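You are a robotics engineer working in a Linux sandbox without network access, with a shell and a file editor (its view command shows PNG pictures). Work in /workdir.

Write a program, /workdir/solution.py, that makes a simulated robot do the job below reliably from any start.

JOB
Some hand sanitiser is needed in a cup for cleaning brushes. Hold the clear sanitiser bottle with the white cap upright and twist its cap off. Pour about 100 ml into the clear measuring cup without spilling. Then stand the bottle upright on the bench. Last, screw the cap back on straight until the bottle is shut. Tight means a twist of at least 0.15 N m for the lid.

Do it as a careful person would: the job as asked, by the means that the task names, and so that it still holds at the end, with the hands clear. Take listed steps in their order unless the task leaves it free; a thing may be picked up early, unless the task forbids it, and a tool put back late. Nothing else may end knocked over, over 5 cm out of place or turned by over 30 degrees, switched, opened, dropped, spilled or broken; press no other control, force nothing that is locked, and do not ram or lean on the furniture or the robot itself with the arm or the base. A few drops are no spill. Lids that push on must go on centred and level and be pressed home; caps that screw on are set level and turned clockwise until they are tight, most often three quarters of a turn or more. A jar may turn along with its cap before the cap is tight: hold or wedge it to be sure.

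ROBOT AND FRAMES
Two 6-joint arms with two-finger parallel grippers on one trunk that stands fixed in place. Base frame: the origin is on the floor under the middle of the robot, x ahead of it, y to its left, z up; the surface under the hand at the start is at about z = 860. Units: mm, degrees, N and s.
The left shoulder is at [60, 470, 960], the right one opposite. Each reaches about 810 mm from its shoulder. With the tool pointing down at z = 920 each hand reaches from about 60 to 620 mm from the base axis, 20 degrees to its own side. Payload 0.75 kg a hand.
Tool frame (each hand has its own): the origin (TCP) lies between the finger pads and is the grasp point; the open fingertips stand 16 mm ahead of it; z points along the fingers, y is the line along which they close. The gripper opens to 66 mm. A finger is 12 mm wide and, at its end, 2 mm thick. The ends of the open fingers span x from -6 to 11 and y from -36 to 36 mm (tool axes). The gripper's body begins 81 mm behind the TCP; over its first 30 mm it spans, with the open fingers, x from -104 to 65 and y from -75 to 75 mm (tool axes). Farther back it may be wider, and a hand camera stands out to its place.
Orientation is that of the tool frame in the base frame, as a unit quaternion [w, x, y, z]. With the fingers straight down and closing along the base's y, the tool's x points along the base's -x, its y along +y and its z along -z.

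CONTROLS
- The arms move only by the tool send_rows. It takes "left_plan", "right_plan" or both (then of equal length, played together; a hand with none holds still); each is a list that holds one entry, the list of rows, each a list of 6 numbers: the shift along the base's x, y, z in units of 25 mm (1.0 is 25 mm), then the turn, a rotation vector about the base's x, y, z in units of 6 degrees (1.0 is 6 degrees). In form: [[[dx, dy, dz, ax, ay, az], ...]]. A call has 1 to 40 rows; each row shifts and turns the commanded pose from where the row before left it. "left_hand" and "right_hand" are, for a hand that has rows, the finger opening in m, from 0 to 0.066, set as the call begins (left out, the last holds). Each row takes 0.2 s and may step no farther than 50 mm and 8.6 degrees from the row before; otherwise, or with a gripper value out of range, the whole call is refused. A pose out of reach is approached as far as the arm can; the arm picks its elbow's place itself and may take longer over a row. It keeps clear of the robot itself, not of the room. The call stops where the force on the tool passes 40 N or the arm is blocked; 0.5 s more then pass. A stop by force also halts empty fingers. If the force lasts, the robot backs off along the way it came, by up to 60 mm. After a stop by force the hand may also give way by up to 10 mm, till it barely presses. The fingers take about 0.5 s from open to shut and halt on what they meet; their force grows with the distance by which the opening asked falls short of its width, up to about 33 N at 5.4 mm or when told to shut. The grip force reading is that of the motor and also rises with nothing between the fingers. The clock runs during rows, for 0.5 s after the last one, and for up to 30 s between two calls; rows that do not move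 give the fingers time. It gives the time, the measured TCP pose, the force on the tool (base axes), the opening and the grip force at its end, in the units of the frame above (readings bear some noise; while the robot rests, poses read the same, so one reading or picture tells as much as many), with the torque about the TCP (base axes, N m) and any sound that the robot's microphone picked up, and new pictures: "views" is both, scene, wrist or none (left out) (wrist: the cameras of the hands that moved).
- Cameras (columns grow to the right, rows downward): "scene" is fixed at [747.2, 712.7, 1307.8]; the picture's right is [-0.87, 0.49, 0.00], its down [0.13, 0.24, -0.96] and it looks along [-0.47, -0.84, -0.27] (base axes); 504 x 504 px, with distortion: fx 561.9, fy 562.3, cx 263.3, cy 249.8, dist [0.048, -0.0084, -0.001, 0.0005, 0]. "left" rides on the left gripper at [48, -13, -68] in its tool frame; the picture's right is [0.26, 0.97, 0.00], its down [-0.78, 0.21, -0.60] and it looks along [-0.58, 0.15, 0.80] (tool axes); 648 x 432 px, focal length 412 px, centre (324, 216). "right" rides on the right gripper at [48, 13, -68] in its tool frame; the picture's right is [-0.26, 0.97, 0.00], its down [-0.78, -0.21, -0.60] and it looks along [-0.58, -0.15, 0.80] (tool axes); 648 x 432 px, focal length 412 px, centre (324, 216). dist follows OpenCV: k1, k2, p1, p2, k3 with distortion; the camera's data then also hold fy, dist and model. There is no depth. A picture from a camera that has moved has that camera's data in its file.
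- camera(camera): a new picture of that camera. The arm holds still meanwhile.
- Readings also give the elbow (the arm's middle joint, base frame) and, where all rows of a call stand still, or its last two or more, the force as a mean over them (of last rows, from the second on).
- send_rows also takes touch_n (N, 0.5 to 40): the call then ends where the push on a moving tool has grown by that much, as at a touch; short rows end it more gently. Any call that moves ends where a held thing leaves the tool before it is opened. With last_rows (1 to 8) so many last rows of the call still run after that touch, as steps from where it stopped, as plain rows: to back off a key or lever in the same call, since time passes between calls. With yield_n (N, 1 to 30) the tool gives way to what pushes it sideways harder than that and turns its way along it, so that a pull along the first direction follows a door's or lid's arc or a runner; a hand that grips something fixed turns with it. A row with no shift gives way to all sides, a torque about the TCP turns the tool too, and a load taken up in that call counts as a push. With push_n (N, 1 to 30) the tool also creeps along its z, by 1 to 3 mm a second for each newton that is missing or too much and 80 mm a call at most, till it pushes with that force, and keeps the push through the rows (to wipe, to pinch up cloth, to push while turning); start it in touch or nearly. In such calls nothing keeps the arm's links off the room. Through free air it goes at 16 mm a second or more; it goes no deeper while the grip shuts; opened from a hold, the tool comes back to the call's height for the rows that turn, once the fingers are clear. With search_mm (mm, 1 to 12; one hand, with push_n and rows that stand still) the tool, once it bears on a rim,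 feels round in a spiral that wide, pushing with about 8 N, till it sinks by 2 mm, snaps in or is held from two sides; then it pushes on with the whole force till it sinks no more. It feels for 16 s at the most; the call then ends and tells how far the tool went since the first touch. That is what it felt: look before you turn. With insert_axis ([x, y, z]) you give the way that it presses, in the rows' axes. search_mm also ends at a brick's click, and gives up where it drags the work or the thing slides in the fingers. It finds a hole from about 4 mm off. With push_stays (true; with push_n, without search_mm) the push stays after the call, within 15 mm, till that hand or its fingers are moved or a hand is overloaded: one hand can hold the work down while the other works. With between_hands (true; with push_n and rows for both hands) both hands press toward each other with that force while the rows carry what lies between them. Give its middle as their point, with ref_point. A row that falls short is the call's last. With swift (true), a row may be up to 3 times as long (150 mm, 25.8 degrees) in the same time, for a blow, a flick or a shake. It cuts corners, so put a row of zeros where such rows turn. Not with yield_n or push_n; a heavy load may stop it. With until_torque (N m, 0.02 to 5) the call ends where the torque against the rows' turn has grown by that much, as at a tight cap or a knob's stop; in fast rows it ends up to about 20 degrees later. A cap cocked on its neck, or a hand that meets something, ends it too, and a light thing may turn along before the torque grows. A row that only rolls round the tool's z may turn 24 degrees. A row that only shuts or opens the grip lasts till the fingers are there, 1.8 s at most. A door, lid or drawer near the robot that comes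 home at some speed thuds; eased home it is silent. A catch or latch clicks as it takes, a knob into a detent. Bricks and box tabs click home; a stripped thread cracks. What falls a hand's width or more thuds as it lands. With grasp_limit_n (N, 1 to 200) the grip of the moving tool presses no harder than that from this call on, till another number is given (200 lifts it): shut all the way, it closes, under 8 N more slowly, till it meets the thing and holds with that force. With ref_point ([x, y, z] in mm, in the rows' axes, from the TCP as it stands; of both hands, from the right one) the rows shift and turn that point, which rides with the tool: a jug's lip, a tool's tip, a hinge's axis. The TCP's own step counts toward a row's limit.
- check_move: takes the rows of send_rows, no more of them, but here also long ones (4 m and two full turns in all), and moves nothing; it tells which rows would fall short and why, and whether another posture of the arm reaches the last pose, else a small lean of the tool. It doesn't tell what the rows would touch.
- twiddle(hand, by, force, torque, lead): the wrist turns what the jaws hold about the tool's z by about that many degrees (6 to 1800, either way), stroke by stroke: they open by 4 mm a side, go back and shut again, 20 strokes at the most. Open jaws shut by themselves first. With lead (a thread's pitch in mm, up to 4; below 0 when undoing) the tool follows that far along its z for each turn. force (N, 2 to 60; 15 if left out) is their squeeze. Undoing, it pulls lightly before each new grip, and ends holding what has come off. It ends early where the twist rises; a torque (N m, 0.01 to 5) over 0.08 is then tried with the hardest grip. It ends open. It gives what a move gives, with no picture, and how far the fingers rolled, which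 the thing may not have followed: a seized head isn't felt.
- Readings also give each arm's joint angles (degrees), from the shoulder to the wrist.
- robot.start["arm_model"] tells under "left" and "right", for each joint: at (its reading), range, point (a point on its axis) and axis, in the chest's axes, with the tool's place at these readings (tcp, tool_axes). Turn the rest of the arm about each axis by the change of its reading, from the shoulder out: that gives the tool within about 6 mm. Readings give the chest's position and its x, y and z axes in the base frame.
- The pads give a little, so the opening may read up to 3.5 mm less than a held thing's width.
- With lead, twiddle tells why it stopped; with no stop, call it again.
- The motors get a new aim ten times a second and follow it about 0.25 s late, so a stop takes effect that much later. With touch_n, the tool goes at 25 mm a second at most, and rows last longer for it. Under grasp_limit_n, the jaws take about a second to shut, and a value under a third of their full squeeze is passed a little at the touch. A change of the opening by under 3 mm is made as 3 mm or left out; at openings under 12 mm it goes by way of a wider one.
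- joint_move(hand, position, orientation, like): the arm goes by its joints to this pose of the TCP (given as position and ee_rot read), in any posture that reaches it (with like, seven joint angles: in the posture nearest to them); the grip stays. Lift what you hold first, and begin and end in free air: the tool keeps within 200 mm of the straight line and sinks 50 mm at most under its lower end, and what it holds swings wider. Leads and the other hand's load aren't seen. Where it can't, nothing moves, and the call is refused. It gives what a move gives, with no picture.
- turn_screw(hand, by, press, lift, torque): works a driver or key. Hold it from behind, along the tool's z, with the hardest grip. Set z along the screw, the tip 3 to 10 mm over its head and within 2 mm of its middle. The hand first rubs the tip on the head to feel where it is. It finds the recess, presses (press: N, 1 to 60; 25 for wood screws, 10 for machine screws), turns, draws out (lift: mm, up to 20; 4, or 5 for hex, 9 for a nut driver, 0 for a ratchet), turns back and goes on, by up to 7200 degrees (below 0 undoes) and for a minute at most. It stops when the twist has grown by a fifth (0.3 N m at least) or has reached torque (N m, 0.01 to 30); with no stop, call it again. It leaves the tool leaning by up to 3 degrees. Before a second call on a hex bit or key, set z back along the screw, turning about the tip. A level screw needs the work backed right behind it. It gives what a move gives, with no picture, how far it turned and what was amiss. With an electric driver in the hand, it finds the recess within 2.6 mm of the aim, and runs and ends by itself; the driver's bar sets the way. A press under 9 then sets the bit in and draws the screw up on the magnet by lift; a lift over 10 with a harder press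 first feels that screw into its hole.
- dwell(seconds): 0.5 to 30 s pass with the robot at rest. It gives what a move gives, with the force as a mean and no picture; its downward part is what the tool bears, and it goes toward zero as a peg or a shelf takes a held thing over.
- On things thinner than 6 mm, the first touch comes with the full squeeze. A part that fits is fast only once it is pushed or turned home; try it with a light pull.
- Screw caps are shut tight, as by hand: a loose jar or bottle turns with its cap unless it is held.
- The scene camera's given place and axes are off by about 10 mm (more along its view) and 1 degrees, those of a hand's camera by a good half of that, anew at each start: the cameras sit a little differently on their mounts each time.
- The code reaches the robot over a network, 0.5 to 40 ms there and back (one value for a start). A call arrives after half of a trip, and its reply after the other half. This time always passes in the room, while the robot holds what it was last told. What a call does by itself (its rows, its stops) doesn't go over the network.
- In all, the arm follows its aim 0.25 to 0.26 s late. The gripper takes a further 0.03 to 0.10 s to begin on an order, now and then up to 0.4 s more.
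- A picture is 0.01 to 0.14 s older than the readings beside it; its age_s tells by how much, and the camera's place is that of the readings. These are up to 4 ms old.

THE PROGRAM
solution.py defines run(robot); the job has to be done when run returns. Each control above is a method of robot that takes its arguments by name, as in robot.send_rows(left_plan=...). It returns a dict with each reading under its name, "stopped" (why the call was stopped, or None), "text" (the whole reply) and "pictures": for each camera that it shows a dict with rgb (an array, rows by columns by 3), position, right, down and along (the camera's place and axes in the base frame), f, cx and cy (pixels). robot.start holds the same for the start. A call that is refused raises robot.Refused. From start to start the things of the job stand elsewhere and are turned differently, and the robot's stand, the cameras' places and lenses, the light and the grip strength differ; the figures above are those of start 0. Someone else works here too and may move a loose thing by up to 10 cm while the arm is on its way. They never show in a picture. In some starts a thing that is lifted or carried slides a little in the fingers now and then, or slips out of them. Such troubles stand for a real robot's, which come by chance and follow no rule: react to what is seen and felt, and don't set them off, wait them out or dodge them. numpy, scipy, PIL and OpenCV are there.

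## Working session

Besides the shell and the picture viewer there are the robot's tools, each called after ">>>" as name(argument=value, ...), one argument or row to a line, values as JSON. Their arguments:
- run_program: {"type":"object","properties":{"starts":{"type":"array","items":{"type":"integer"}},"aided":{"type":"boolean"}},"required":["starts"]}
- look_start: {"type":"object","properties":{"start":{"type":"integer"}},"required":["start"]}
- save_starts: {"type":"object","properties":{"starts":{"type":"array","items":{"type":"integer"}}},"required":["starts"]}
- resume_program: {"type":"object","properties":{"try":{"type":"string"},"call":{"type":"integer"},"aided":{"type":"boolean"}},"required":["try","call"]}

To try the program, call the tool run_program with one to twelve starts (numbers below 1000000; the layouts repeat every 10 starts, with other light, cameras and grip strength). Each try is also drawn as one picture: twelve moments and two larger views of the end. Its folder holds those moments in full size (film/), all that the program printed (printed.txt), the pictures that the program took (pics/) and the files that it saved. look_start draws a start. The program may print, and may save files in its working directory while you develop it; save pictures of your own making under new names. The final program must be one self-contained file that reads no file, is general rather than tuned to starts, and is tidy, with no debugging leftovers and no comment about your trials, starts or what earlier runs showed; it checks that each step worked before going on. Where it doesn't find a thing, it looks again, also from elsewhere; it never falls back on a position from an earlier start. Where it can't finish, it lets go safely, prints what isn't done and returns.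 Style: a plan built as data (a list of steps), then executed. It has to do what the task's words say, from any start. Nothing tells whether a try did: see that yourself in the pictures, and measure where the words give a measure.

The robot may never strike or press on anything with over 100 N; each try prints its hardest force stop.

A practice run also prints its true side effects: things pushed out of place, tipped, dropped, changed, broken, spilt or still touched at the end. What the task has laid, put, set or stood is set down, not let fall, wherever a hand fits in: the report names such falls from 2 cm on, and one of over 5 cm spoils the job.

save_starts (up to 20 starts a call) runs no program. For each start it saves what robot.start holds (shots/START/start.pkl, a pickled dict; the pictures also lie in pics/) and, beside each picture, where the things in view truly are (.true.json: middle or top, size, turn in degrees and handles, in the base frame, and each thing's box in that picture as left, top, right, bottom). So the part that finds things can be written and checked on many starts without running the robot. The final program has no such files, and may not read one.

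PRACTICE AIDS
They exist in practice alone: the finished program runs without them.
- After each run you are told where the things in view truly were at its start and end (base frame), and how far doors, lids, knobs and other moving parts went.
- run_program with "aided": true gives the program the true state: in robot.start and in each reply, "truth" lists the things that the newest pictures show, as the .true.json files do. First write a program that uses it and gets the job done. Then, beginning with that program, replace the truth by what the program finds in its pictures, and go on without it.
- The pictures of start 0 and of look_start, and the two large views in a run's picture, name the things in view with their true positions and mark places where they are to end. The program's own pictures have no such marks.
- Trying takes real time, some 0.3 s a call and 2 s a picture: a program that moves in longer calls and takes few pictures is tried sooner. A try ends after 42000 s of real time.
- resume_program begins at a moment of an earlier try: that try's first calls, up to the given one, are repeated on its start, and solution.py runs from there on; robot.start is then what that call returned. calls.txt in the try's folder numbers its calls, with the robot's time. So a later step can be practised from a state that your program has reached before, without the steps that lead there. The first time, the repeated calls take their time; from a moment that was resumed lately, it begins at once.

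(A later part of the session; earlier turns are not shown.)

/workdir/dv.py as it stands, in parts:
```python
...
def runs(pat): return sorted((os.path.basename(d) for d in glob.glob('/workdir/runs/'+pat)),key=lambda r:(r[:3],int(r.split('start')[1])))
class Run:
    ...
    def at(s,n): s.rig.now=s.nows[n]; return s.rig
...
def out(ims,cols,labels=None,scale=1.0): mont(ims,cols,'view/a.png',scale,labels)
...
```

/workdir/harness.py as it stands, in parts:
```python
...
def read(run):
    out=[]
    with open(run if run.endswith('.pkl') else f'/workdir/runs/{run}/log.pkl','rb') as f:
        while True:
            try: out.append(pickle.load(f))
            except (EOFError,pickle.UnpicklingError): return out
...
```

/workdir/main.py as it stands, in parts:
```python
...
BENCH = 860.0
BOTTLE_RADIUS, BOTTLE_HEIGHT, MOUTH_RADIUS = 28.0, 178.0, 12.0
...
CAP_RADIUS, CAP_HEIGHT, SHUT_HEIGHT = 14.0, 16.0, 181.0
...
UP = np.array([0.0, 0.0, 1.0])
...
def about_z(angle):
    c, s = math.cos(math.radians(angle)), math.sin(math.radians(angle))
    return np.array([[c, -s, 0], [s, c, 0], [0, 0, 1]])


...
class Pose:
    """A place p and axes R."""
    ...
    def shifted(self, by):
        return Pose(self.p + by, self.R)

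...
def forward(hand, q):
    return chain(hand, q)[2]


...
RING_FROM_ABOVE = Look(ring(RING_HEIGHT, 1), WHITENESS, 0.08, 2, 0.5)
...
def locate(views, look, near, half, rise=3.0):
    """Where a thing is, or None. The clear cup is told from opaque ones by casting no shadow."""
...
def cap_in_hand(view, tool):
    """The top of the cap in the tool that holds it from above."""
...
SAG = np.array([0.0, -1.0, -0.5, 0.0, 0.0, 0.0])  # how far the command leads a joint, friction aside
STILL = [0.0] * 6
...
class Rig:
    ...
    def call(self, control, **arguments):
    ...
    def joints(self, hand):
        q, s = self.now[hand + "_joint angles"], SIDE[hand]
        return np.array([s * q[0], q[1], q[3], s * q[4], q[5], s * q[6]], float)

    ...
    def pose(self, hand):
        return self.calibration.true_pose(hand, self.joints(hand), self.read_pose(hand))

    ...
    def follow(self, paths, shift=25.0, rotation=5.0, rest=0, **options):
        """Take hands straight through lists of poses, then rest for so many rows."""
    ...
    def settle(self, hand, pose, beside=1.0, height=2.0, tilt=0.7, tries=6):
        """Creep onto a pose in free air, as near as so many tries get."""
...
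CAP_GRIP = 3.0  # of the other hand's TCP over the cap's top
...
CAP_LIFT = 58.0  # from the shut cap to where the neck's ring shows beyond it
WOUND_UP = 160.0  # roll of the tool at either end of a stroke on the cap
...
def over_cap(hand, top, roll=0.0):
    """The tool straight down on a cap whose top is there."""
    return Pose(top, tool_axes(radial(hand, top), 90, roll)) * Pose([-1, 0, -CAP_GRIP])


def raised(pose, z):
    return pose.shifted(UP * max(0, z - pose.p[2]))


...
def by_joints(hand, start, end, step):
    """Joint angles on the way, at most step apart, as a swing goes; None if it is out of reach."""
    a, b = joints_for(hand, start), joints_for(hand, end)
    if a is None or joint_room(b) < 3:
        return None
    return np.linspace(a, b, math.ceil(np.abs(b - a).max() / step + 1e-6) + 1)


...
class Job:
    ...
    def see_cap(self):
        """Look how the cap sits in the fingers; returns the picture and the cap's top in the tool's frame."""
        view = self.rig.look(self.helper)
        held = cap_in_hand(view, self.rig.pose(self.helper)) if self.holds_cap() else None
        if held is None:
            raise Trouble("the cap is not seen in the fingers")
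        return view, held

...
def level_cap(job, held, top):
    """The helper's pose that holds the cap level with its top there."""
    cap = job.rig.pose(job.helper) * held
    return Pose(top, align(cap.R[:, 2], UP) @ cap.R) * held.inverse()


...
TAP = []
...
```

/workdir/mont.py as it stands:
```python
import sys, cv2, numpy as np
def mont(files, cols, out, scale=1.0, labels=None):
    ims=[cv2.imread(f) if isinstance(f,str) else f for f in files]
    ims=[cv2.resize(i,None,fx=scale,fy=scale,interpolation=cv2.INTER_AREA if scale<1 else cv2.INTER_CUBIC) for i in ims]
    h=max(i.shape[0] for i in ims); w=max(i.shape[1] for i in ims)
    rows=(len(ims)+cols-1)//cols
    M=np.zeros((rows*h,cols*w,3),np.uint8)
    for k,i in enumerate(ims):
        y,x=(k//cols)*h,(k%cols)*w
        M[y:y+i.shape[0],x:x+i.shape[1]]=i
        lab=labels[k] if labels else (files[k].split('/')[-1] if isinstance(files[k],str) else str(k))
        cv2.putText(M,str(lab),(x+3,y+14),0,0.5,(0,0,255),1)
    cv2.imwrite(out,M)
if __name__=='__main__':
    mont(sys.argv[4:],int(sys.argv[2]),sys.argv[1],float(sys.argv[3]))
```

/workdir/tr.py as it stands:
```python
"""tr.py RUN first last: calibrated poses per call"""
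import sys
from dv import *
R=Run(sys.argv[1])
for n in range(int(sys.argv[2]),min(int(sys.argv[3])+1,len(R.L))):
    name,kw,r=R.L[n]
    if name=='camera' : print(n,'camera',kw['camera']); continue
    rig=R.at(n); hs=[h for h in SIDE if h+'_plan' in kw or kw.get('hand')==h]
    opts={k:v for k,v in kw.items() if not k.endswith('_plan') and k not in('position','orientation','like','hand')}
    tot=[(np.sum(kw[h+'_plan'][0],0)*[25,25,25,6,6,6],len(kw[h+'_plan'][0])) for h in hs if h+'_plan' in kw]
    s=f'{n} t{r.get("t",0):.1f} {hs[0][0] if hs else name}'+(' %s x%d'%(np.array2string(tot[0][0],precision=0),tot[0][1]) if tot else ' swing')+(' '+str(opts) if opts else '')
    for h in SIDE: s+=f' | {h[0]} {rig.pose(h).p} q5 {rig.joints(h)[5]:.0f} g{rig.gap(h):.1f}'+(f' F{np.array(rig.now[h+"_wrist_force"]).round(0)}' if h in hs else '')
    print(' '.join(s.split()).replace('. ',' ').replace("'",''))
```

View /workdir/view/a.png

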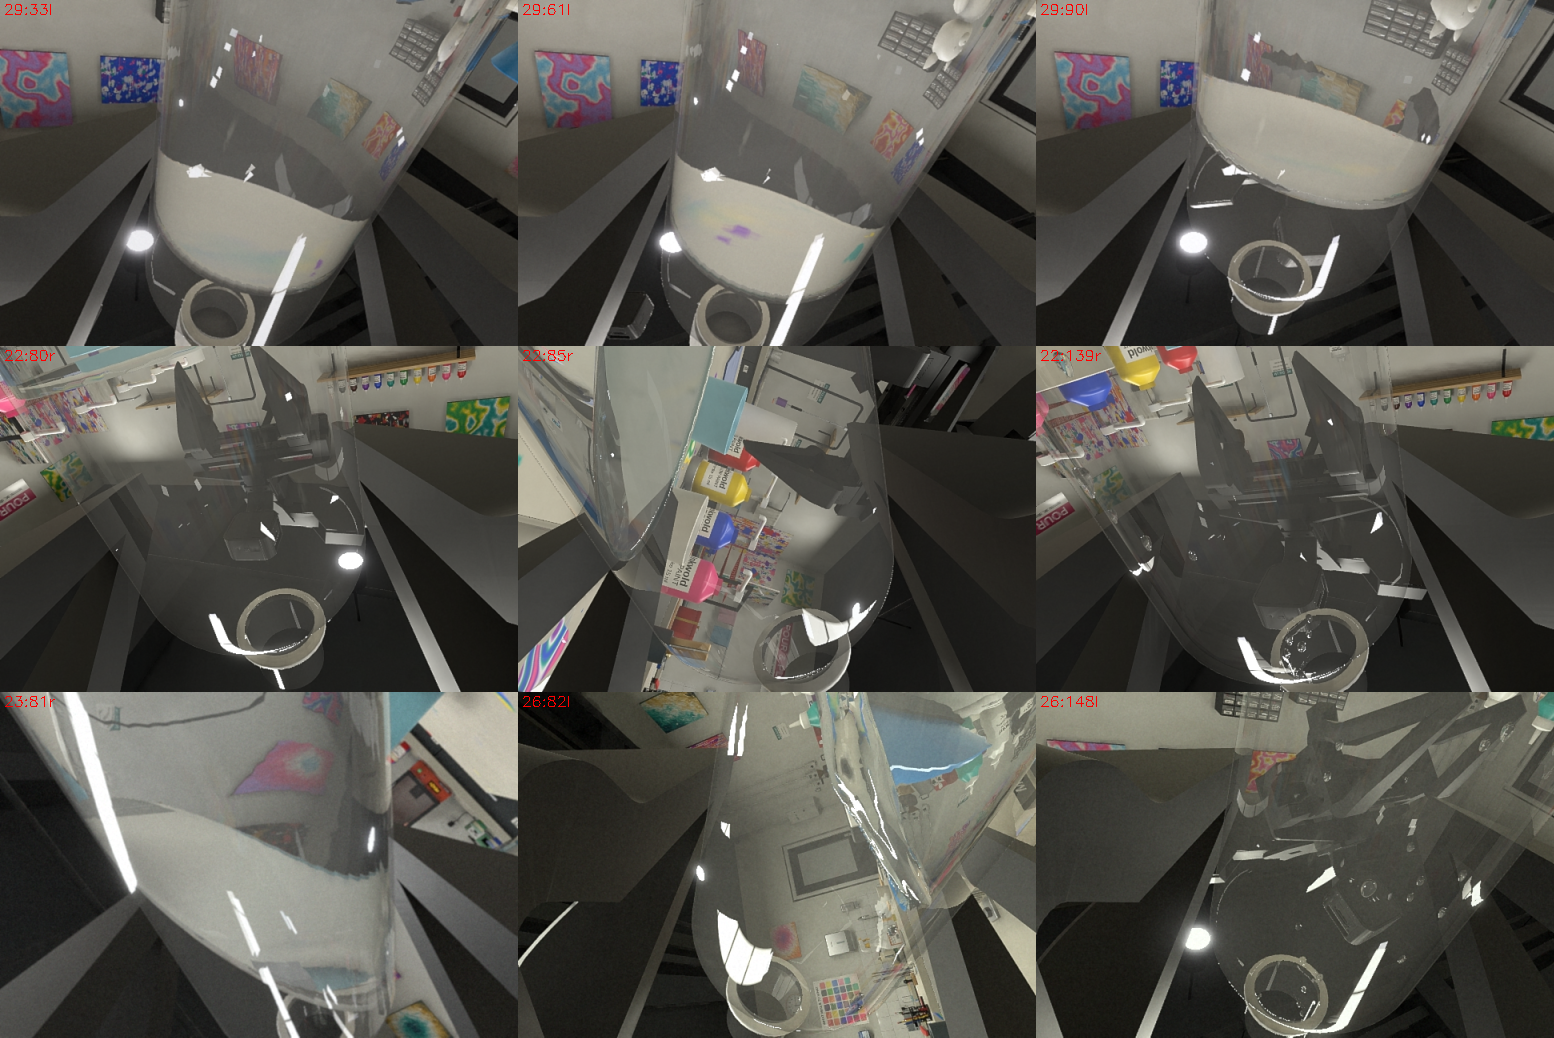

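```bash
cd /workdir && python3 tr.py 010_start22 77 87 | cut -c1-150; for s in 20 21 22 23 24 25 26 27 28; do echo == $s; sed -n '/STEP screw the cap on/,$p' runs/010_start$s/out.txt | grep -E 'held 0... \[ ?-?[0-9]\.|RING_FROM_ABOVE|seat|unsettled|screw -?[0-9]|CAP_TOP' | sed 's/  */ /g; s/locate //; s/\(\.[0-9]\)[0-9]*/\1/g' | cut -c1-120; done
```

```text
77 t108.4 l [ 1 0 -34 -0 -0 0.] x4 | l [456.6 292.9 994.4] q5 92 g66.1 F[ 5 -2 6.] | r [330.6 104.5 954.9] q5 3 g51.0
78 camera left
79 t110.4 r [-0 -2 58 1 -1 -0.] x4 | l [456.4 293.2 994 ] q5 92 g66.1 | r [330.1 103.8 983.1] q5 2 g51.0 F[ 3 8 -10.]
80 camera right
81 t112.5 r [39 68 10 2 -1 -1.] x7 | l [456.2 293.2 993.3] q5 92 g66.1 | r [ 367.4 169.9 1012.7] q5 3 g49.8 F[-11 -20 -0.]
82 camera right
83 camera left
84 t115.8 r [ 21 -8 -32 10 56 5.] x12 | l [456 293.4 992.4] q5 92 g66.1 | r [391.6 163.3 989 ] q5 87 g49.8 F[0 1 4.]
85 camera right
86 t117.5 r [-18 4 -4 8 9 -4.] x5 | l [455.9 293.5 992.1] q5 92 g66.1 | r [375.6 166.9 983.9] q5 77 g49.8 F[3 3 4.]
87 camera left
== 20
167 t169 ['CAP_TOP'] 0.8 [241.8 310.9 876.6] [-0.3 1.3 0.6]
170 t175 ['CAP_TOP'] 0.8 [241.9 309.8 875.2] [ 0.6 -1.9 -1.4]
176 t186 held 0.8 [ 1.4 -0.3 2.1 -1.1]
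176 t186 ['RING_FROM_ABOVE'] 0.6 [269.2 131.1 860.3] [-1.2 0.6 -0.3]
180 t191 seat [-0.2 0.6 2.9]
181 t199 screw -156.5 115.3 [ 267.3 132.7 1043.9] [0.0, -0.0, -0.0] [0.0, 0.0, 0.0]
182 t200 screw 115.3 116.6 [ 267.3 132.6 1043.9] [0.1, 0.1, -0.1] [0.1, -0.0, 0.0]
185 t203 ['CAP_TOP'] 0.8 [ 270.1 133.9 1044.8] [-0.4 3.3 3.2]
191 t208 ['CAP_TOP'] 0.8 [ 269.3 133.9 1042.5] [-0.4 2.7 1.5]
197 t223 held 0.7 [ 1.4 -0.5 3.3 -1. ]
197 t223 ['RING_FROM_ABOVE'] 0.6 [267.3 132.5 860.2] [-3.2 1.9 0.2]
200 t224 held 0.7 [ 1.6 -0.5 3. -0.5]
200 t224 ['RING_FROM_ABOVE'] 0.5 [267.5 132.2 860.5] [-3. 1.6 -0.1]
204 t230 seat [-0.9 -0.2 3.5]
205 t237 screw -157.2 113.7 [ 264.6 131.5 1045.9] [-0.0, -0.0, -0.0] [0.1, -0.0, -0.0]
206 t238 screw 113.7 114.9 [ 264.5 131.4 1045.8] [0.1, 0.1, -0.1] [0.1, -0.0, -0.0]
209 t241 ['CAP_TOP'] 0.8 [ 266.7 132.7 1043.9] [-3.7 2.1 2.3]
== 21
163 t173 ['CAP_TOP'] 0.8 [330.9 278.2 877. ] [ 0.2 -0.4 1. ]
166 t178 ['CAP_TOP'] 0.8 [330.7 278.6 875.7] [ 0.4 -0.4 -1.2]
173 t189 held 0.8 [0.8 0. 2.6 0. ]
173 t189 ['RING_FROM_ABOVE'] 0.6 [332.4 106.3 860.6] [-0.2 5.8 -0.2]
179 t197 seat [-3.2 4.5 17.4]
183 t199 held 0.8 [ 0.5 -0.1 2.5 0.4]
183 t199 ['RING_FROM_ABOVE'] 0.7 [332.6 106.5 860.5] [ 0. 5.9 -0.3]
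188 t205 seat [-0.8 0.6 3.7]
189 t213 screw -162.7 119.5 [ 329.8 106.5 1045.5] [-0.3, -0.1, -0.3] [0.4, -0.1, 0.1]
190 t214 screw 119.5 122.9 [ 330.1 106.6 1045.6] [-0.3, -0.3, -0.2] [0.2, -0.0, 0.2]
193 t217 ['CAP_TOP'] 0.8 [ 331.5 106.6 1044.1] [-1. 6.1 2.2]
== 22
165 t173 ['CAP_TOP'] 0.8 [301.5 279.3 876.9] [-0.2 -1. 0.9]
168 t177 ['CAP_TOP'] 0.8 [301.7 280.3 875.4] [ 0.7 0.2 -1.5]
174 t187 held 0.8 [ 2.1 0.1 1.4 -0.8]
174 t187 ['RING_FROM_ABOVE'] 0.6 [329.1 93.4 859.9] [-0.5 -1. 0. ]
178 t192 seat [-0.2 0.6 4. ]
179 t199 screw -158.6 112.1 [ 326.4 94.7 1043.8] [-0.0, -0.0, -0.3] [0.0, 0.1, 0.2]
180 t200 screw 112.1 115.1 [ 326.8 95. 1043.8] [0.1, 0.1, -0.3] [0.1, 0.0, 0.1]
183 t203 ['CAP_TOP'] 0.8 [ 329. 95.7 1043.1] [-0.6 1.2 2.2]
== 23
156 t161 ['CAP_TOP'] 0.8 [304.1 431.4 876.3] [0.1 0.8 0.3]
159 t168 ['CAP_TOP'] 0.8 [304.1 430.5 874.2] [ 0.9 -1.4 -2. ]
165 t179 held 0.7 [ 2.2 -0.5 1.4 -0.8]
165 t179 ['RING_FROM_ABOVE'] 0.7 [361.5 132.9 858.7] [-0.2 0.3 -0.2]
169 t184 seat [-0.7 0.4 3.2]
170 t192 screw -159.8 107.3 [ 356.8 133.5 1042. ] [-0.2, -0.2, -0.3] [-0.3, 0.3, 0.2]
171 t193 screw 107.3 111.7 [ 357.1 133.9 1042. ] [-0.2, -0.3, -0.3] [-0.3, 0.2, 0.2]
174 t196 ['CAP_TOP'] 0.8 [ 359.5 135.1 1041.6] [-2.2 2.5 1.7]
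== 24
150 t159 ['CAP_TOP'] 0.8 [ 273.1 -257.5 876.4] [ 0.5 -1.3 0.4]
153 t164 ['CAP_TOP'] 0.8 [ 272.4 -256.4 876.1] [ 0.2 1.5 -0.4]
160 t175 held 0.7 [-0.1 -1.5 2.8 -0.3]
160 t175 ['RING_FROM_ABOVE'] 0.8 [ 361.8 -110.5 859.4] [ 1.3 -1.4 -0.3]
166 t183 seat [-4.2 -3.6 19.6]
170 t185 held 0.7 [-0.4 -1.4 2.9 -0.5]
170 t185 ['RING_FROM_ABOVE'] 0.8 [ 361.3 -110.7 859.4] [ 0.8 -1.6 -0.3]
181 t197 seat [-1.6 -4.1 19.3]
185 t200 held 0.7 [-0. -1.2 2.7 -0.5]
185 t200 ['RING_FROM_ABOVE'] 0.8 [ 361.4 -110.6 859.4] [ 0.9 -1.5 -0.3]
190 t206 seat [-0.4 -0.7 4. ]
191 t214 screw -159.9 107.4 [ 361.2 -113.9 1045.1] [0.3, -0.1, -0.2] [0.1, 0.1, 0.3]
192 t215 screw 107.4 111.8 [ 361.2 -114. 1045.1] [0.3, -0.2, -0.3] [0.2, 0.1, 0.2]
195 t218 ['CAP_TOP'] 0.8 [ 361.8 -115.2 1039.4] [ 1.3 -6. -1.3]
== 25
156 t162 ['CAP_TOP'] 0.8 [ 392.8 -228.9 876.9] [-0.2 -1.4 0.9]
159 t167 ['CAP_TOP'] 0.8 [ 392.8 -227.3 875.6] [ 1. 1.9 -1.3]
164 t173 unsettled right [-0.6 -0.2 -0.5 -0.2 0.3 -0.2]
169 t180 held 0.7 [ 0.8 -0.4 2. -0.5]
169 t180 ['RING_FROM_ABOVE'] 0.8 [299.2 -78.9 860.9] [ 0.5 3.4 -0.1]
174 t187 seat [-2.7 -3. 18.8]
178 t189 held 0.7 [ 0.7 0.1 2.3 -0.8]
178 t189 ['RING_FROM_ABOVE'] 0.8 [299.4 -79.4 860.8] [ 0.7 2.8 -0.1]
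183 t196 seat [-3.1 -3.5 19.6]
187 t198 held 0.7 [ 0.7 -0.2 2.6 -0.9]
187 t198 ['RING_FROM_ABOVE'] 0.8 [299.6 -79.2 860.7] [ 0.9 3. -0.3]
192 t205 seat [-3.2 -3.4 19.3]
196 t207 held 0.7 [ 0.6 -0.3 2.5 -0.8]
196 t207 ['RING_FROM_ABOVE'] 0.8 [299.4 -79.4 860.7] [ 0.7 2.9 -0.2]
201 t213 seat [-1.2 -0.5 3.8]
202 t221 screw -158.8 129.7 [ 297.2 -81.6 1045.7] [0.1, -0.1, -0.3] [0.3, -0.0, 0.2]
203 t222 screw 129.7 132.9 [ 297. -81.5 1045.7] [0.1, -0.1, -0.3] [0.2, -0.0, 0.1]
206 t226 ['CAP_TOP'] 0.8 [ 298. -81.8 1040.7] [-0.7 0.5 -1.3]
== 26
167 t174 ['CAP_TOP'] 0.8 [ 272. -262.1 876.9] [-2.6 -0.9 0.9]
170 t180 ['CAP_TOP'] 0.8 [ 274.6 -261. 875.3] [ 3.5 1.5 -1.6]
176 t189 held 0.7 [ 1.2 1.5 2.2 -0.2]
176 t189 ['RING_FROM_ABOVE'] 0.8 [ 357. -103.5 859.5] [ 1.8 2.4 -0.2]
185 t199 unsettled right [ 0.5 0.2 -1. 0.2 -0.1 -0.1]
188 t202 seat [-0.8 -0.9 3.6]
189 t210 screw -155.7 113.2 [ 354.4 -105.4 1043.5] [-0.2, 0.1, -0.3] [-0.0, -0.0, 0.2]
190 t211 screw 113.2 117.5 [ 354.6 -105.6 1043.5] [-0.3, 0.1, -0.3] [0.0, -0.0, 0.2]
193 t214 ['CAP_TOP'] 0.8 [ 354.6 -105.2 1038.5] [-0.6 0.7 -2.1]
== 27
163 t173 ['CAP_TOP'] 0.8 [393.3 218.8 875.6] [ 0. -0.4 -0.4]
166 t178 ['CAP_TOP'] 0.8 [393.2 219. 875.7] [ 0.5 -0.6 0. ]
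171 t184 unsettled left [-0.4 -1.1 0.6 -0.1 -0. -0.2]
176 t191 held 0.7 [ 1.9 -0.7 2. 0. ]
176 t191 ['RING_FROM_ABOVE'] 0.6 [301.6 78.6 860.6] [ 2.5 6.1 -0.1]
187 t202 seat [-1. -1.1 3. ]
188 t210 screw -159.7 108.7 [ 296.8 78. 1043.7] [0.1, 0.2, -0.3] [-0.0, 0.0, 0.2]
189 t211 screw 108.7 112.3 [ 297. 78.4 1043.7] [0.1, 0.2, -0.3] [0.0, -0.0, 0.2]
192 t214 ['CAP_TOP'] 0.8 [ 299. 79.4 1042.5] [-0.1 6.8 0.9]
== 28
170 t172 ['CAP_TOP'] 0.8 [ 358.1 -293. 876.4] [-2.7 -0.5 0.4]
173 t177 ['CAP_TOP'] 0.8 [ 361.2 -292.4 875.4] [ 4. 0.8 -1.1]
179 t188 held 0.8 [ 1.6 1.6 3.2 -0.4]
179 t188 ['RING_FROM_ABOVE'] 0.5 [ 359.2 -111.9 860.2] [-2.6 -0.4 -0. ]
185 t195 seat [-0.3 -0.8 3.3]
186 t203 screw -154.2 158.8 [ 356.5 -113.1 1044.7] [-0.4, 0.4, 0.2] [-0.0, -0.1, -0.1]
191 t210 ['CAP_TOP'] 0.7 [ 357.9 -111.3 1040.4] [-4.6 -0.5 -0.6]
196 t216 screw 5.8 23.4 [ 356.9 -110.4 1043.4] [-0.3, 0.2, -0.3] [0.4, 0.0, 0.2]
197 t217 screw 23.4 25.7 [ 355.9 -109.9 1043.2] [-0.3, 0.2, -0.3] [-0.2, -0.1, 0.2]
200 t220 ['CAP_TOP'] 0.8 [ 356.7 -110. 1040.7] [-5.2 1.6 -0.5]
```

```bash
cd /workdir && awk '$1>=169 && $1<=201' runs/010_start25/out.txt | grep -E 'settle|lower' | sed 's/  */ /g' | cut -c1-120; python3 tr.py 010_start25 170 176 | cut -d'|' -f1,3; for s in 20 21 22 23 24 26 27 28; do echo == $s; sed -n '/STEP screw the cap on/,$p' runs/010_start$s/out.txt | grep -B2 -E 'lower' | grep -E 'lower|settle' | sed 's/  */ /g' | cut -c1-120 | head -9; done
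```

```text
170 t182 settle right [ 0.4 -0.2 3.8 0.2 -0.1 -0.1]
171 t183 settle right [-0.1 -0.4 -1.4 0.1 0.3 -0.1]
172 t185 lower right 19.8 5.9 -> 8.9 lag 13.9 [8.9, 14.9, 17.3]
173 t186 lower right 12.1 -0.0 -> 8.9 lag 26.0 [7.9, 11.3, 22.9]
177 t189 settle right [-0.7 -0.1 -0.4 -0.1 0.1 0.1]
179 t191 settle right [-0.2 0.3 3.6 0.6 -0.5 -0.3]
180 t192 settle right [ 0.6 -0.3 0.6 0.1 0.1 0.2]
181 t194 lower right 17.7 3.8 -> 8.9 lag 13.9 [9.9, 15.3, 15.2]
182 t195 lower right 12.1 -0.1 -> 9.0 lag 26.1 [7.2, 13.2, 22.8]
186 t198 settle right [-0.6 0.6 -0.5 0.1 -0.1 0.5]
188 t200 settle right [-0.8 -1.4 3.1 0.3 -0.4 -0.4]
189 t201 settle right [ 0.3 -0.6 0.4 0.2 -0.1 0.1]
190 t203 lower right 17.8 4.6 -> 8.2 lag 13.2 [9.9, 15.0, 14.3]
191 t204 lower right 12.8 0.1 -> 8.2 lag 25.9 [8.0, 11.5, 23.1]
195 t207 settle right [-0.7 1. -0.9 0.2 0.2 -0.1]
197 t209 settle right [ 0.4 -0.7 3.8 0.3 -0.8 -0.3]
198 t210 settle right [ 0.2 0.2 -0. -0.1 -0. 0.2]
199 t212 lower right 18.3 14.3 -> -1.0 lag 4.0 [11.5, 18.1, 10.0]
200 t213 lower right 5.0 -0.0 -> -1.0 lag 9.0 [10.6, 15.0, 12.4]
170 t182.4 r [ -0 -1 -32 1 -1 -0.] x7 | r [ 298.4 -79.6 1058.1] q5 -159 g26.4 F[12 19 8.]
171 t183.3 r [ 1 1 8 1 -0 -0.] x2 | r [ 298.9 -79.3 1063.3] q5 -159 g26.4 F[ 2 2 -6.]
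172 t184.9 r [ -0 -0 -24 -0 0 -0.] x5 | r [ 298.1 -80 1057.3] q5 -159 g26.4 F[ 9 15 17.]
173 t186.2 r [ 0 0 -12 0 0 -0.] x4 | r [ 297.3 -80.8 1057.4] q5 -159 g26.4 F[ 8 11 23.]
174 t186.9 r [ 0 0 21 0 0 0.] x1 | r [ 296.1 -82.8 1062.7] q5 -159 g26.4 F[ -9 -15 -8.]
175 camera left
176 t188.3 r [ 2 3 31 -1 1 0.] x3 | r [ 298.3 -78.9 1094.9] q5 -159 g26.4 F[-12 -18 -12.]
== 20
177 t188 settle left [-0.3 0. 2.1 -0.5 -0.3 0.1]
178 t189 lower left 16.1 12.8 -> -1.7 lag 3.3 [7.6, -14.9, 8.7]
179 t190 lower left 5.0 0.2 -> -1.9 lag 8.1 [7.5, -13.1, 12.4]
201 t226 settle left [-0.6 0.3 1.6 -0.7 -0.1 0.1]
202 t228 lower left 16.8 12.7 -> -0.9 lag 4.1 [8.6, -12.5, 9.1]
203 t229 lower left 5.0 0.2 -> -1.1 lag 8.9 [7.8, -12.7, 14.4]
== 21
175 t192 settle left [-1.4 0.3 -1.1 0.3 0.5 -0.3]
176 t193 settle left [ 0.1 -0.3 -2.1 0.3 0.2 0.2]
177 t195 lower left 20.3 7.3 -> 8.0 lag 13.0 [10.1, -12.7, 16.1]
178 t196 lower left 13.0 0.4 -> 7.6 lag 25.6 [8.7, -10.2, 23.5]
184 t201 settle left [ 0.7 0.9 4.5 -0.7 -0.4 0.2]
185 t202 settle left [ 0.4 -0.5 0.6 -0.2 0. 0. ]
186 t204 lower left 17.6 13.7 -> -1.2 lag 3.8 [12.3, -17.2, 9.6]
187 t204 lower left 5.0 0.0 -> -1.2 lag 8.8 [11.5, -16.0, 12.6]
== 22
175 t189 settle left [ 0.2 0.5 2.4 0.1 -0.1 -0. ]
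176 t190 lower left 16.1 11.9 -> -0.8 lag 4.2 [11.9, -18.1, 10.5]
177 t191 lower left 5.0 0.0 -> -0.8 lag 9.2 [11.4, -16.8, 13.3]
== 23
166 t181 settle left [-0.1 0.1 2. -0.5 -0.1 0.2]
167 t183 lower left 16.2 12.7 -> -1.5 lag 3.5 [13.4, -13.5, 10.9]
168 t184 lower left 5.0 0.1 -> -1.6 lag 8.4 [10.6, -12.7, 12.4]
== 24
162 t178 settle right [-0.8 0.2 1.7 0.1 -0.1 -0.5]
163 t179 settle right [0.2 0.2 2.4 0. 0.1 0.2]
164 t181 lower right 15.8 2.6 -> 8.1 lag 13.1 [12.9, 15.0, 16.1]
165 t182 lower right 12.9 0.1 -> 8.1 lag 25.9 [10.5, 11.9, 22.0]
177 t193 settle right [ 0.1 -0.2 3.1 0. -0.2 0.2]
178 t194 settle right [-0.6 -0.2 -0.6 -0.1 0.1 0.2]
179 t195 lower right 18.8 5.2 -> 8.6 lag 13.6 [11.1, 14.6, 17.1]
180 t197 lower right 12.4 0.1 -> 8.5 lag 25.9 [11.4, 12.9, 22.3]
186 t202 settle right [ 0. -1.3 1.5 0.6 -0.4 0.2]
== 26
184 t198 settle right [-0.5 -0.5 -1.3 0. 0.1 0.3]
185 t199 unsettled right [ 0.5 0.2 -1. 0.2 -0.1 -0.1]
186 t201 lower right 19.4 15.5 -> -1.2 lag 3.8 [14.4, 19.5, 10.8]
187 t202 lower right 5.0 0.1 -> -1.2 lag 8.8 [13.4, 17.8, 12.8]
== 27
183 t198 settle left [ 0.6 -1.1 -0.8 -0.4 -0.2 0. ]
184 t199 settle left [ 0.4 0. -0.2 -0.2 0. 0. ]
185 t201 lower left 18.6 15.4 -> -1.8 lag 3.2 [11.4, -18.8, 11.7]
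186 t202 lower left 5.0 0.0 -> -1.9 lag 8.1 [11.8, -18.3, 13.8]
== 28
181 t191 settle right [ 0.7 -0.6 0.2 -0.2 0.3 -0.1]
182 t192 settle right [-0.5 -0.3 -1. -0.3 0.3 0.1]
183 t193 lower right 19.5 15.5 -> -1.1 lag 3.9 [13.4, 17.8, 10.2]
184 t194 lower right 5.0 0.1 -> -1.2 lag 8.8 [11.4, 15.6, 13.2]
```

```bash
cd /workdir && sed -n '166,172p' runs/010_start25/calls.txt | cut -c1-150; cp -r src bak/src_010; cat > exp4.py <<'E'
"""seating experiments from a resumed state"""
import main
from main import *
class Stop(BaseException): pass
def look(job):
    rig,hand=job.rig,job.helper
    foot = job.bottle + UP * (job.shut - BENCH - SHUT_HEIGHT)
    over = over_cap(hand, foot + UP * (SHUT_HEIGHT + CAP_LIFT), -WOUND_UP)
    rig.go(hand, raised(rig.pose(hand), over.p[2]), shift=15)
    rig.go(hand, *[forward(hand, q) for q in by_joints(hand, rig.pose(hand), over, 6)[1:]], rotation=8, rest=1)
    rig.settle(hand, over, beside=3, height=5, tries=2)
    return again(job)
def again(job):
    rig,hand=job.rig,job.helper
    view, held = job.see_cap()
    return locate([view], RING_FROM_ABOVE, job.bottle + UP * (job.shut - BENCH - SHUT_HEIGHT), 25, rise=1),held
def seat(job):
    rig,hand=job.rig,job.helper
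    foot,held=look(job); R=rig.pose(hand).R
    def where(): return ((rig.pose(hand)*held).p-foot-UP*SHUT_HEIGHT)@np.c_[R[:,0],R[:,1],UP]
    trials=[(0,0,''),(-1,0,''),(-2,0,''),(-3,0,''),(1,0,'roll'),(-1,1,''),(-1,-1,''),(-1,2,'search'),(-1,-2,'search'),(2,0,'search'),(1,2,'roll'),(-3,-2,'search'),(-1,0,''),(1,-2,'search')]
    for dx,dy,how in trials:
        ready = level_cap(job, held, foot + UP * (BOTTLE_HEIGHT + CAP_HEIGHT + 3)+R[:,0]*dx+R[:,1]*dy)
        rig.go(hand, ready, shift=8, rest=1)
        rig.settle(hand, ready, beside=0.8, height=2.5, tries=4)
        a=where(); rig.go(hand, rig.pose(hand).shifted(-UP*(a[2]-13+5)), shift=4, rest=1); b=where()
        print('TRY',(dx,dy,how),'ready',a,'touch',b,rig.now[hand+'_wrist_force'])
        if b[2]>11.5 and how=='search':
            r=rig.call('send_rows',**{hand+'_plan':[[STILL]*3]},push_n=6,insert_axis=[0,0,-1],search_mm=4); rig.aim[hand]=forward(hand,rig.joints(hand)+SAG+rig.slack[hand])
            print('   search ->',where(),rig.now[hand+'_wrist_force'])
        if b[2]>11.5 and how=='roll':
            for to in (-100,-160):
                T=rig.pose(hand); by=to-rig.joints(hand)[5]
                rig.follow({hand:[Pose(T.p-UP*2*k/8,T.R@about_z(by*k/8)) for k in range(1,9)]},rotation=9)
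                print('   roll ->',where(),rig.now[hand+'_wrist_force'])
        rig.go(hand, raised(rig.pose(hand), job.shut+CAP_GRIP+CAP_LIFT), shift=12, rest=1)
        foot,held=again(job); print('   holder',rig.pose(job.holder).p)
    raise Stop
def go(tap):
    main.TAP.append(tap); main.seat_cap=seat; main.run(tap)
E
cat > solution.py <<'E'
import sys
sys.path.insert(0,'/workdir')
import harness,exp4
def run(robot): harness.run(robot,exp4.go,'010_start25',169)
E
mkdir -p /tmp/x && cd /tmp/x && python3 -c "
import sys; sys.path.insert(0,'/workdir')
import harness,exp4
harness.run(None,exp4.go,'010_start25',169)"; tail -22 out.txt | cut -c1-150 | head -8
```

```text
166 177.2 s send_rows
167 177.9 s send_rows
168 180.2 s send_rows
169 180.3 s camera
170 182.4 s send_rows
171 183.3 s send_rows
172 184.9 s send_rows
EXC e "/workdir/harness.py", line 45, in call
    if s._r is None: raise EndOfLog('end')
                     ^^^^^^^^^^^^^^^^^^^^^
harness.EndOfLog: end

    while undone and attempt(job, undone[0]):
                     ~~~~~~~^^^^^^^^^^^^^^^^
  File "/workdir/main.py", line 1610, in attempt
    step.action(job)
    ~~~~~~~~~~~^^^^^
  File "/workdir/main.py", line 1550, in screw_cap_on
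    seat_cap(job)
    ~~~~~~~~^^^^^
```

>>> resume_program(
  try="010_start25",
  call=169,
)

```text
start 25: the program ran to its end; ended at 274 s after 56 calls; force stops 0; side effects: sanitiser is still touched; sanitiser/cap is still touched; picture: runs/011_start25/film.png
truly, at the start (base frame, mm): sanitiser bottle middle [362.0, -104.0, 949.0], turned 109.0 degrees; mixing cup middle [391.0, 157.0, 908.0], turned -154.0 degrees; pouring bench top [650.0, 100.0, 860.0], turned -90.0 degrees; lid middle [362.0, -104.0, 1033.0], turned 109.0 degrees; mixing cup middle [434.0, 370.0, 908.0], turned 90.0 degrees
truly, at the end (base frame, mm): sanitiser bottle middle [295.0, -79.0, 950.0], turned 91.0 degrees; mixing cup middle [391.0, 157.0, 908.0], turned -154.0 degrees; pouring bench top [650.0, 100.0, 860.0], turned -90.0 degrees; lid middle [297.0, -74.0, 1095.0], turned 60.0 degrees
truly, parts that move: turntable dial turns from 0 (shut) to 120 (open) degrees: 0 at the start, 0 to 0 on the way, 0 at the end; pouring turntable plate turns from 0 (shut) to 360 (open) degrees: -0 at the start, -0 to -0 on the way, -0 at the end
EXC y)
                                 ~~~~~^~~~~~~~~~~~~~~~~~~~~~~~~~~~~~~~~~~~~~~
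TypeError: unsupported operand type(s) for +: 'NoneType' and 'float'
```

```bash
cd /workdir; awk '/^TRY/{f=1} f' runs/011_start25/out.txt | grep -vE 'settle|File|~~|\^\^' | sed 's/  */ /g' | cut -c1-330 | head -60
```

```text
TRY (0, 0, '') ready [-0.1 -0.5 13.5] touch [-0.4 -0.5 13.6] [12.0, 16.1, 10.7]
173 t197 held 0.79 [ 0.8 -0.1 2.3 -0.6]
173 t197 locate ['RING_FROM_ABOVE'] 0.70 [299.2 -79.1 861. ] [0.4 3.2 0. ]
 holder [299.4 -79.5 958.2]
TRY (-1, 0, '') ready [-1.4 0.6 14.5] touch [-1.6 0.3 13.2] [10.2, 17.2, 10.6]
178 t202 held 0.80 [ 0.6 -0.3 2.4 -0.9]
178 t202 locate ['RING_FROM_ABOVE'] 0.71 [299.3 -79.2 860.8] [ 0.6 3.1 -0.1]
 holder [299.4 -79.5 958.2]
TRY (-2, 0, '') ready [-1.9 0.3 14.3] touch [-1.6 0.3 13.2] [10.1, 16.4, 10.5]
183 t208 held 0.79 [ 0.9 0.3 2.4 -0.6]
183 t208 locate ['RING_FROM_ABOVE'] 0.70 [299.6 -79.3 860.9] [ 0.9 3. -0. ]
 holder [299.4 -79.5 958.2]
TRY (-3, 0, '') ready [-3.6 -0.3 15. ] touch [-3. 1.2 13.2] [10.5, 17.0, 11.7]
188 t214 held 0.78 [ 0.8 -0.2 2.4 -0.6]
188 t214 locate ['RING_FROM_ABOVE'] 0.78 [299.4 -79.2 860.9] [ 0.7 3.1 -0.1]
 holder [299.4 -79.5 958.2]
TRY (1, 0, 'roll') ready [ 1.5 -0.5 15.9] touch [ 1.3 -0. 5.3] [12.0, 19.9, 8.5]
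192 t218 held 0.77 [ 0.6 -0.9 2.3 -0.5]
192 t218 locate ['RING_FROM_ABOVE'] 0.81 [299.2 -78.5 860.9] [ 0.5 3.8 -0. ]
 holder [299.4 -79.4 958.2]
TRY (-1, 1, '') ready [-1.1 0.9 15. ] touch [-1.2 0.8 13.2] [12.0, 18.5, 10.9]
197 t224 held 0.77 [ 0.6 -0.2 2.3 -0.3]
197 t224 locate ['RING_FROM_ABOVE'] 0.79 [299.3 -78.9 860.9] [ 0.6 3.4 -0.1]
 holder [299.3 -79.5 958.2]
TRY (-1, -1, '') ready [-1.9 -2. 14.7] touch [-1.9 -1.4 13.1] [9.8, 17.2, 10.3]
205 t233 held 0.78 [ 0.4 -0.5 2.2 -0.5]
205 t233 locate ['RING_FROM_ABOVE'] 0.78 [299.2 -79. 860.9] [ 0.4 3.3 -0. ]
 holder [299.3 -79.5 958.1]
TRY (-1, 2, 'search') ready [-1. 1.3 13.7] touch [-1.3 1.2 13.3] [11.1, 17.5, 10.6]
 [209 send_rows t=243.7] the right tool went since the first touch: [2.3, 3.4, -9.3] | stopped in row 3 (right hand): it sank and bears again, or is held from two sides; the commanded pose is now the measured one
 search -> [2.4 0. 4. ] [-4.7, -6.3, -4.9]
211 t245 held 0.79 [ 0.7 -0.2 2.1 -3.9]
211 t245 locate ['RING_FROM_ABOVE'] 0.58 [300.7 -76.8 861.2] [2. 5.5 0.2]
 holder [300.7 -78.8 959.1]
TRY (-1, -2, 'search') ready [-1.7 -1.8 13.7] touch [-1.9 -1.6 13.8] [8.8, 17.6, 11.2]
 [218 send_rows t=266.2] the right tool went since the first touch: [3.5, 4.6, -9.7] | stopped in row 3 (right hand): it sank and bears again, or is held from two sides; the commanded pose is now the measured one
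 search -> [ 3.4 -3.1 4.4] [-2.1, -3.4, -3.3]
220 t268 held 0.79 [ 1.8 -0.6 2. -9.4]
220 t268 locate ['RING_FROM_ABOVE'] 0.53 [301.7 -72.1 861.1] [ 2.9 10.1 0.2]
 holder [301.9 -77.8 959.8]
TRY (2, 0, 'search') ready [ 1.9 -0.3 14. ] touch [ 1.4 -0. 8.1] [10.8, 17.9, 6.6]
225 t274 held 0.81 [ 1.9 -0.4 2.2 -9.9]
225 t274 locate ['RING_FROM_ABOVE'] 0.44 [301.8 -72.1 861.1] [ 3.1 10.2 0.1]
225 t274 locate ['RING_FROM_ABOVE'] 0.14 [303.8 -98.5 860.9] [ 5. -16.2 -0. ]
225 t274 locate ['RING_FROM_ABOVE'] 0.14 [ 274.5 -102.5 860.9] [-24.2 -20.3 -0. ]
225 t274 locate ['RING_FROM_ABOVE'] 0.12 [274.6 -69.8 861. ] [-24.1 12.5 0.1]
 holder [301.7 -78.1 958.8]
Traceback (most recent call last):
TypeError: unsupported operand type(s) for +: 'NoneType' and 'float'
real 782 s cpu 16 s calls 225
```

```bash
cd /workdir && cat > t25.py <<'E'
from dv import *
import re
def arr(t): return np.array(t.split(),float)
for name in runs('010_*'):
    R=Run(name); O=open(f'runs/{name}/out.txt').read().split('\n')
    def find(pat): return [(int(l.split()[0]),l) for l in O if re.search(pat,l) and l[0].isdigit()]
    n=find(' ring ')[0][0]; v=R.view(n); h=v.hand; rig=R.at(n); T=rig.pose(h); held=cap_in_hand(v,T)
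    top=arr(re.findall(r'\[([-\d. ]+)\]',find("CAP_TOP")[0][1])[0]); shut=top[2]
    ring=locate([v],RING_FROM_ABOVE,np.r_[top[:2],shut-181],25,rise=1)
    ax=np.c_[T.R[:,0],T.R[:,1],UP]
    c3=(R.at(n-3).pose(h)*held).p; c2=(R.at(n-2).pose(h)*held).p
    s=f'{name[-2:]} {h[0]} off: cap-ring at stroke end {(c3-ring-UP*181)@ax} lifted {(c2-ring-UP*181)@ax} top0-ring {((top-ring)@ax)[:2]}'
    for m,l in find(' seat '):
        k=max(a for a,_ in find('RING_FROM_ABOVE') if a<m); v=R.view(k); T=R.at(k).pose(h); held=cap_in_hand(v,T); ax=np.c_[T.R[:,0],T.R[:,1],UP]
        b=arr(re.findall(r'\[([-\d. ]+)\]',[l for a,l in find('RING_FROM_ABOVE') if a==k][0])[0])
        j=min(a for a,_ in find(' lower ') if a>k)
        w=lambda n:((R.at(n).pose(h)*held).p-b-UP*181)@ax
        s+=f'\n      {"OK  " if w(j)[2]<9 else "FAIL"} ready {w(j-1)} first {w(j)}'
    print(s)
E
python3 t25.py
```

```text
20 l off: cap-ring at stroke end [0.6 0.  5.1] lifted [ 1.6  1.  28. ] top0-ring [ 3.1 -0.1]
      OK   ready [-0.1 -0.3 15.9] first [-0.4 -0.4  3.1]
      OK   ready [ 0.4 -0.5 16.4] first [0.4 0.5 3.7]
21 l off: cap-ring at stroke end [ 1.  -0.9  6.8] lifted [ 0.7 -1.5 30.4] top0-ring [ 3.7 -1.1]
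      FAIL ready [-0.4  0.  20.2] first [-2.3  0.3 12.8]
      OK   ready [-0.6  0.2 17.5] first [-0.4  0.3  3.8]
22 l off: cap-ring at stroke end [ 0.8 -1.   9.2] lifted [ 0.6 -1.4 29.6] top0-ring [ 1.2 -2.3]
      OK   ready [ 0.3  0.3 15.6] first [-0.1 -0.4  3.7]
23 l off: cap-ring at stroke end [ 1.1 -0.1  8.9] lifted [ 1.7  1.1 27.3] top0-ring [2.7 0.7]
      OK   ready [ 0.1 -0.1 16. ] first [-0.2  0.3  3.3]
24 r off: cap-ring at stroke end [1.  0.1 5.2] lifted [ 0.2  0.3 29.4] top0-ring [ 1.9 -1.1]
      FAIL ready [-0.5  0.  15.5] first [-1.4 -0.  12.9]
      FAIL ready [ 0.6 -0.  18.6] first [-0.5  1.3 13.4]
      OK   ready [ 0.6 -0.1 15.6] first [-0.6  0.1  3.9]
25 r off: cap-ring at stroke end [1.3 0.4 7.9] lifted [ 1.3  0.7 30.1] top0-ring [ 1.7 -1.5]
      FAIL ready [ 0.3 -0.3 19.3] first [-0.7 -0.3 13.5]
      FAIL ready [-0.2 -0.5 17.4] first [-0.8 -0.8 13.6]
      FAIL ready [ 0.1 -0.6 17.6] first [-1.2 -0.6 13. ]
      OK   ready [-0.2  0.1 18.1] first [-0.6 -0.4  3.7]
26 r off: cap-ring at stroke end [ 1.5 -0.3  6.3] lifted [ 1.9 -0.6 32.1] top0-ring [ 3.8 -2.5]
      OK   ready [-0.5 -0.1 19. ] first [-0.7  0.2  3.5]
27 l off: cap-ring at stroke end [ 0.3 -0.6  4.1] lifted [-1.2 -0.3 28.3] top0-ring [ 0.8 -0. ]
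      OK   ready [-0.2  0.5 18.1] first [1.3 0.9 2.7]
28 r off: cap-ring at stroke end [1.  0.3 5. ] lifted [ 1.   0.5 30.3] top0-ring [ 2.8 -3.9]
      OK   ready [ 0.6  0.1 19. ] first [0.1 0.4 3.5]
29 r off: cap-ring at stroke end [ 0.7 -0.6  7.3] lifted [ 0.4 -0.2 29.1] top0-ring [ 2.7 -0.7]
```

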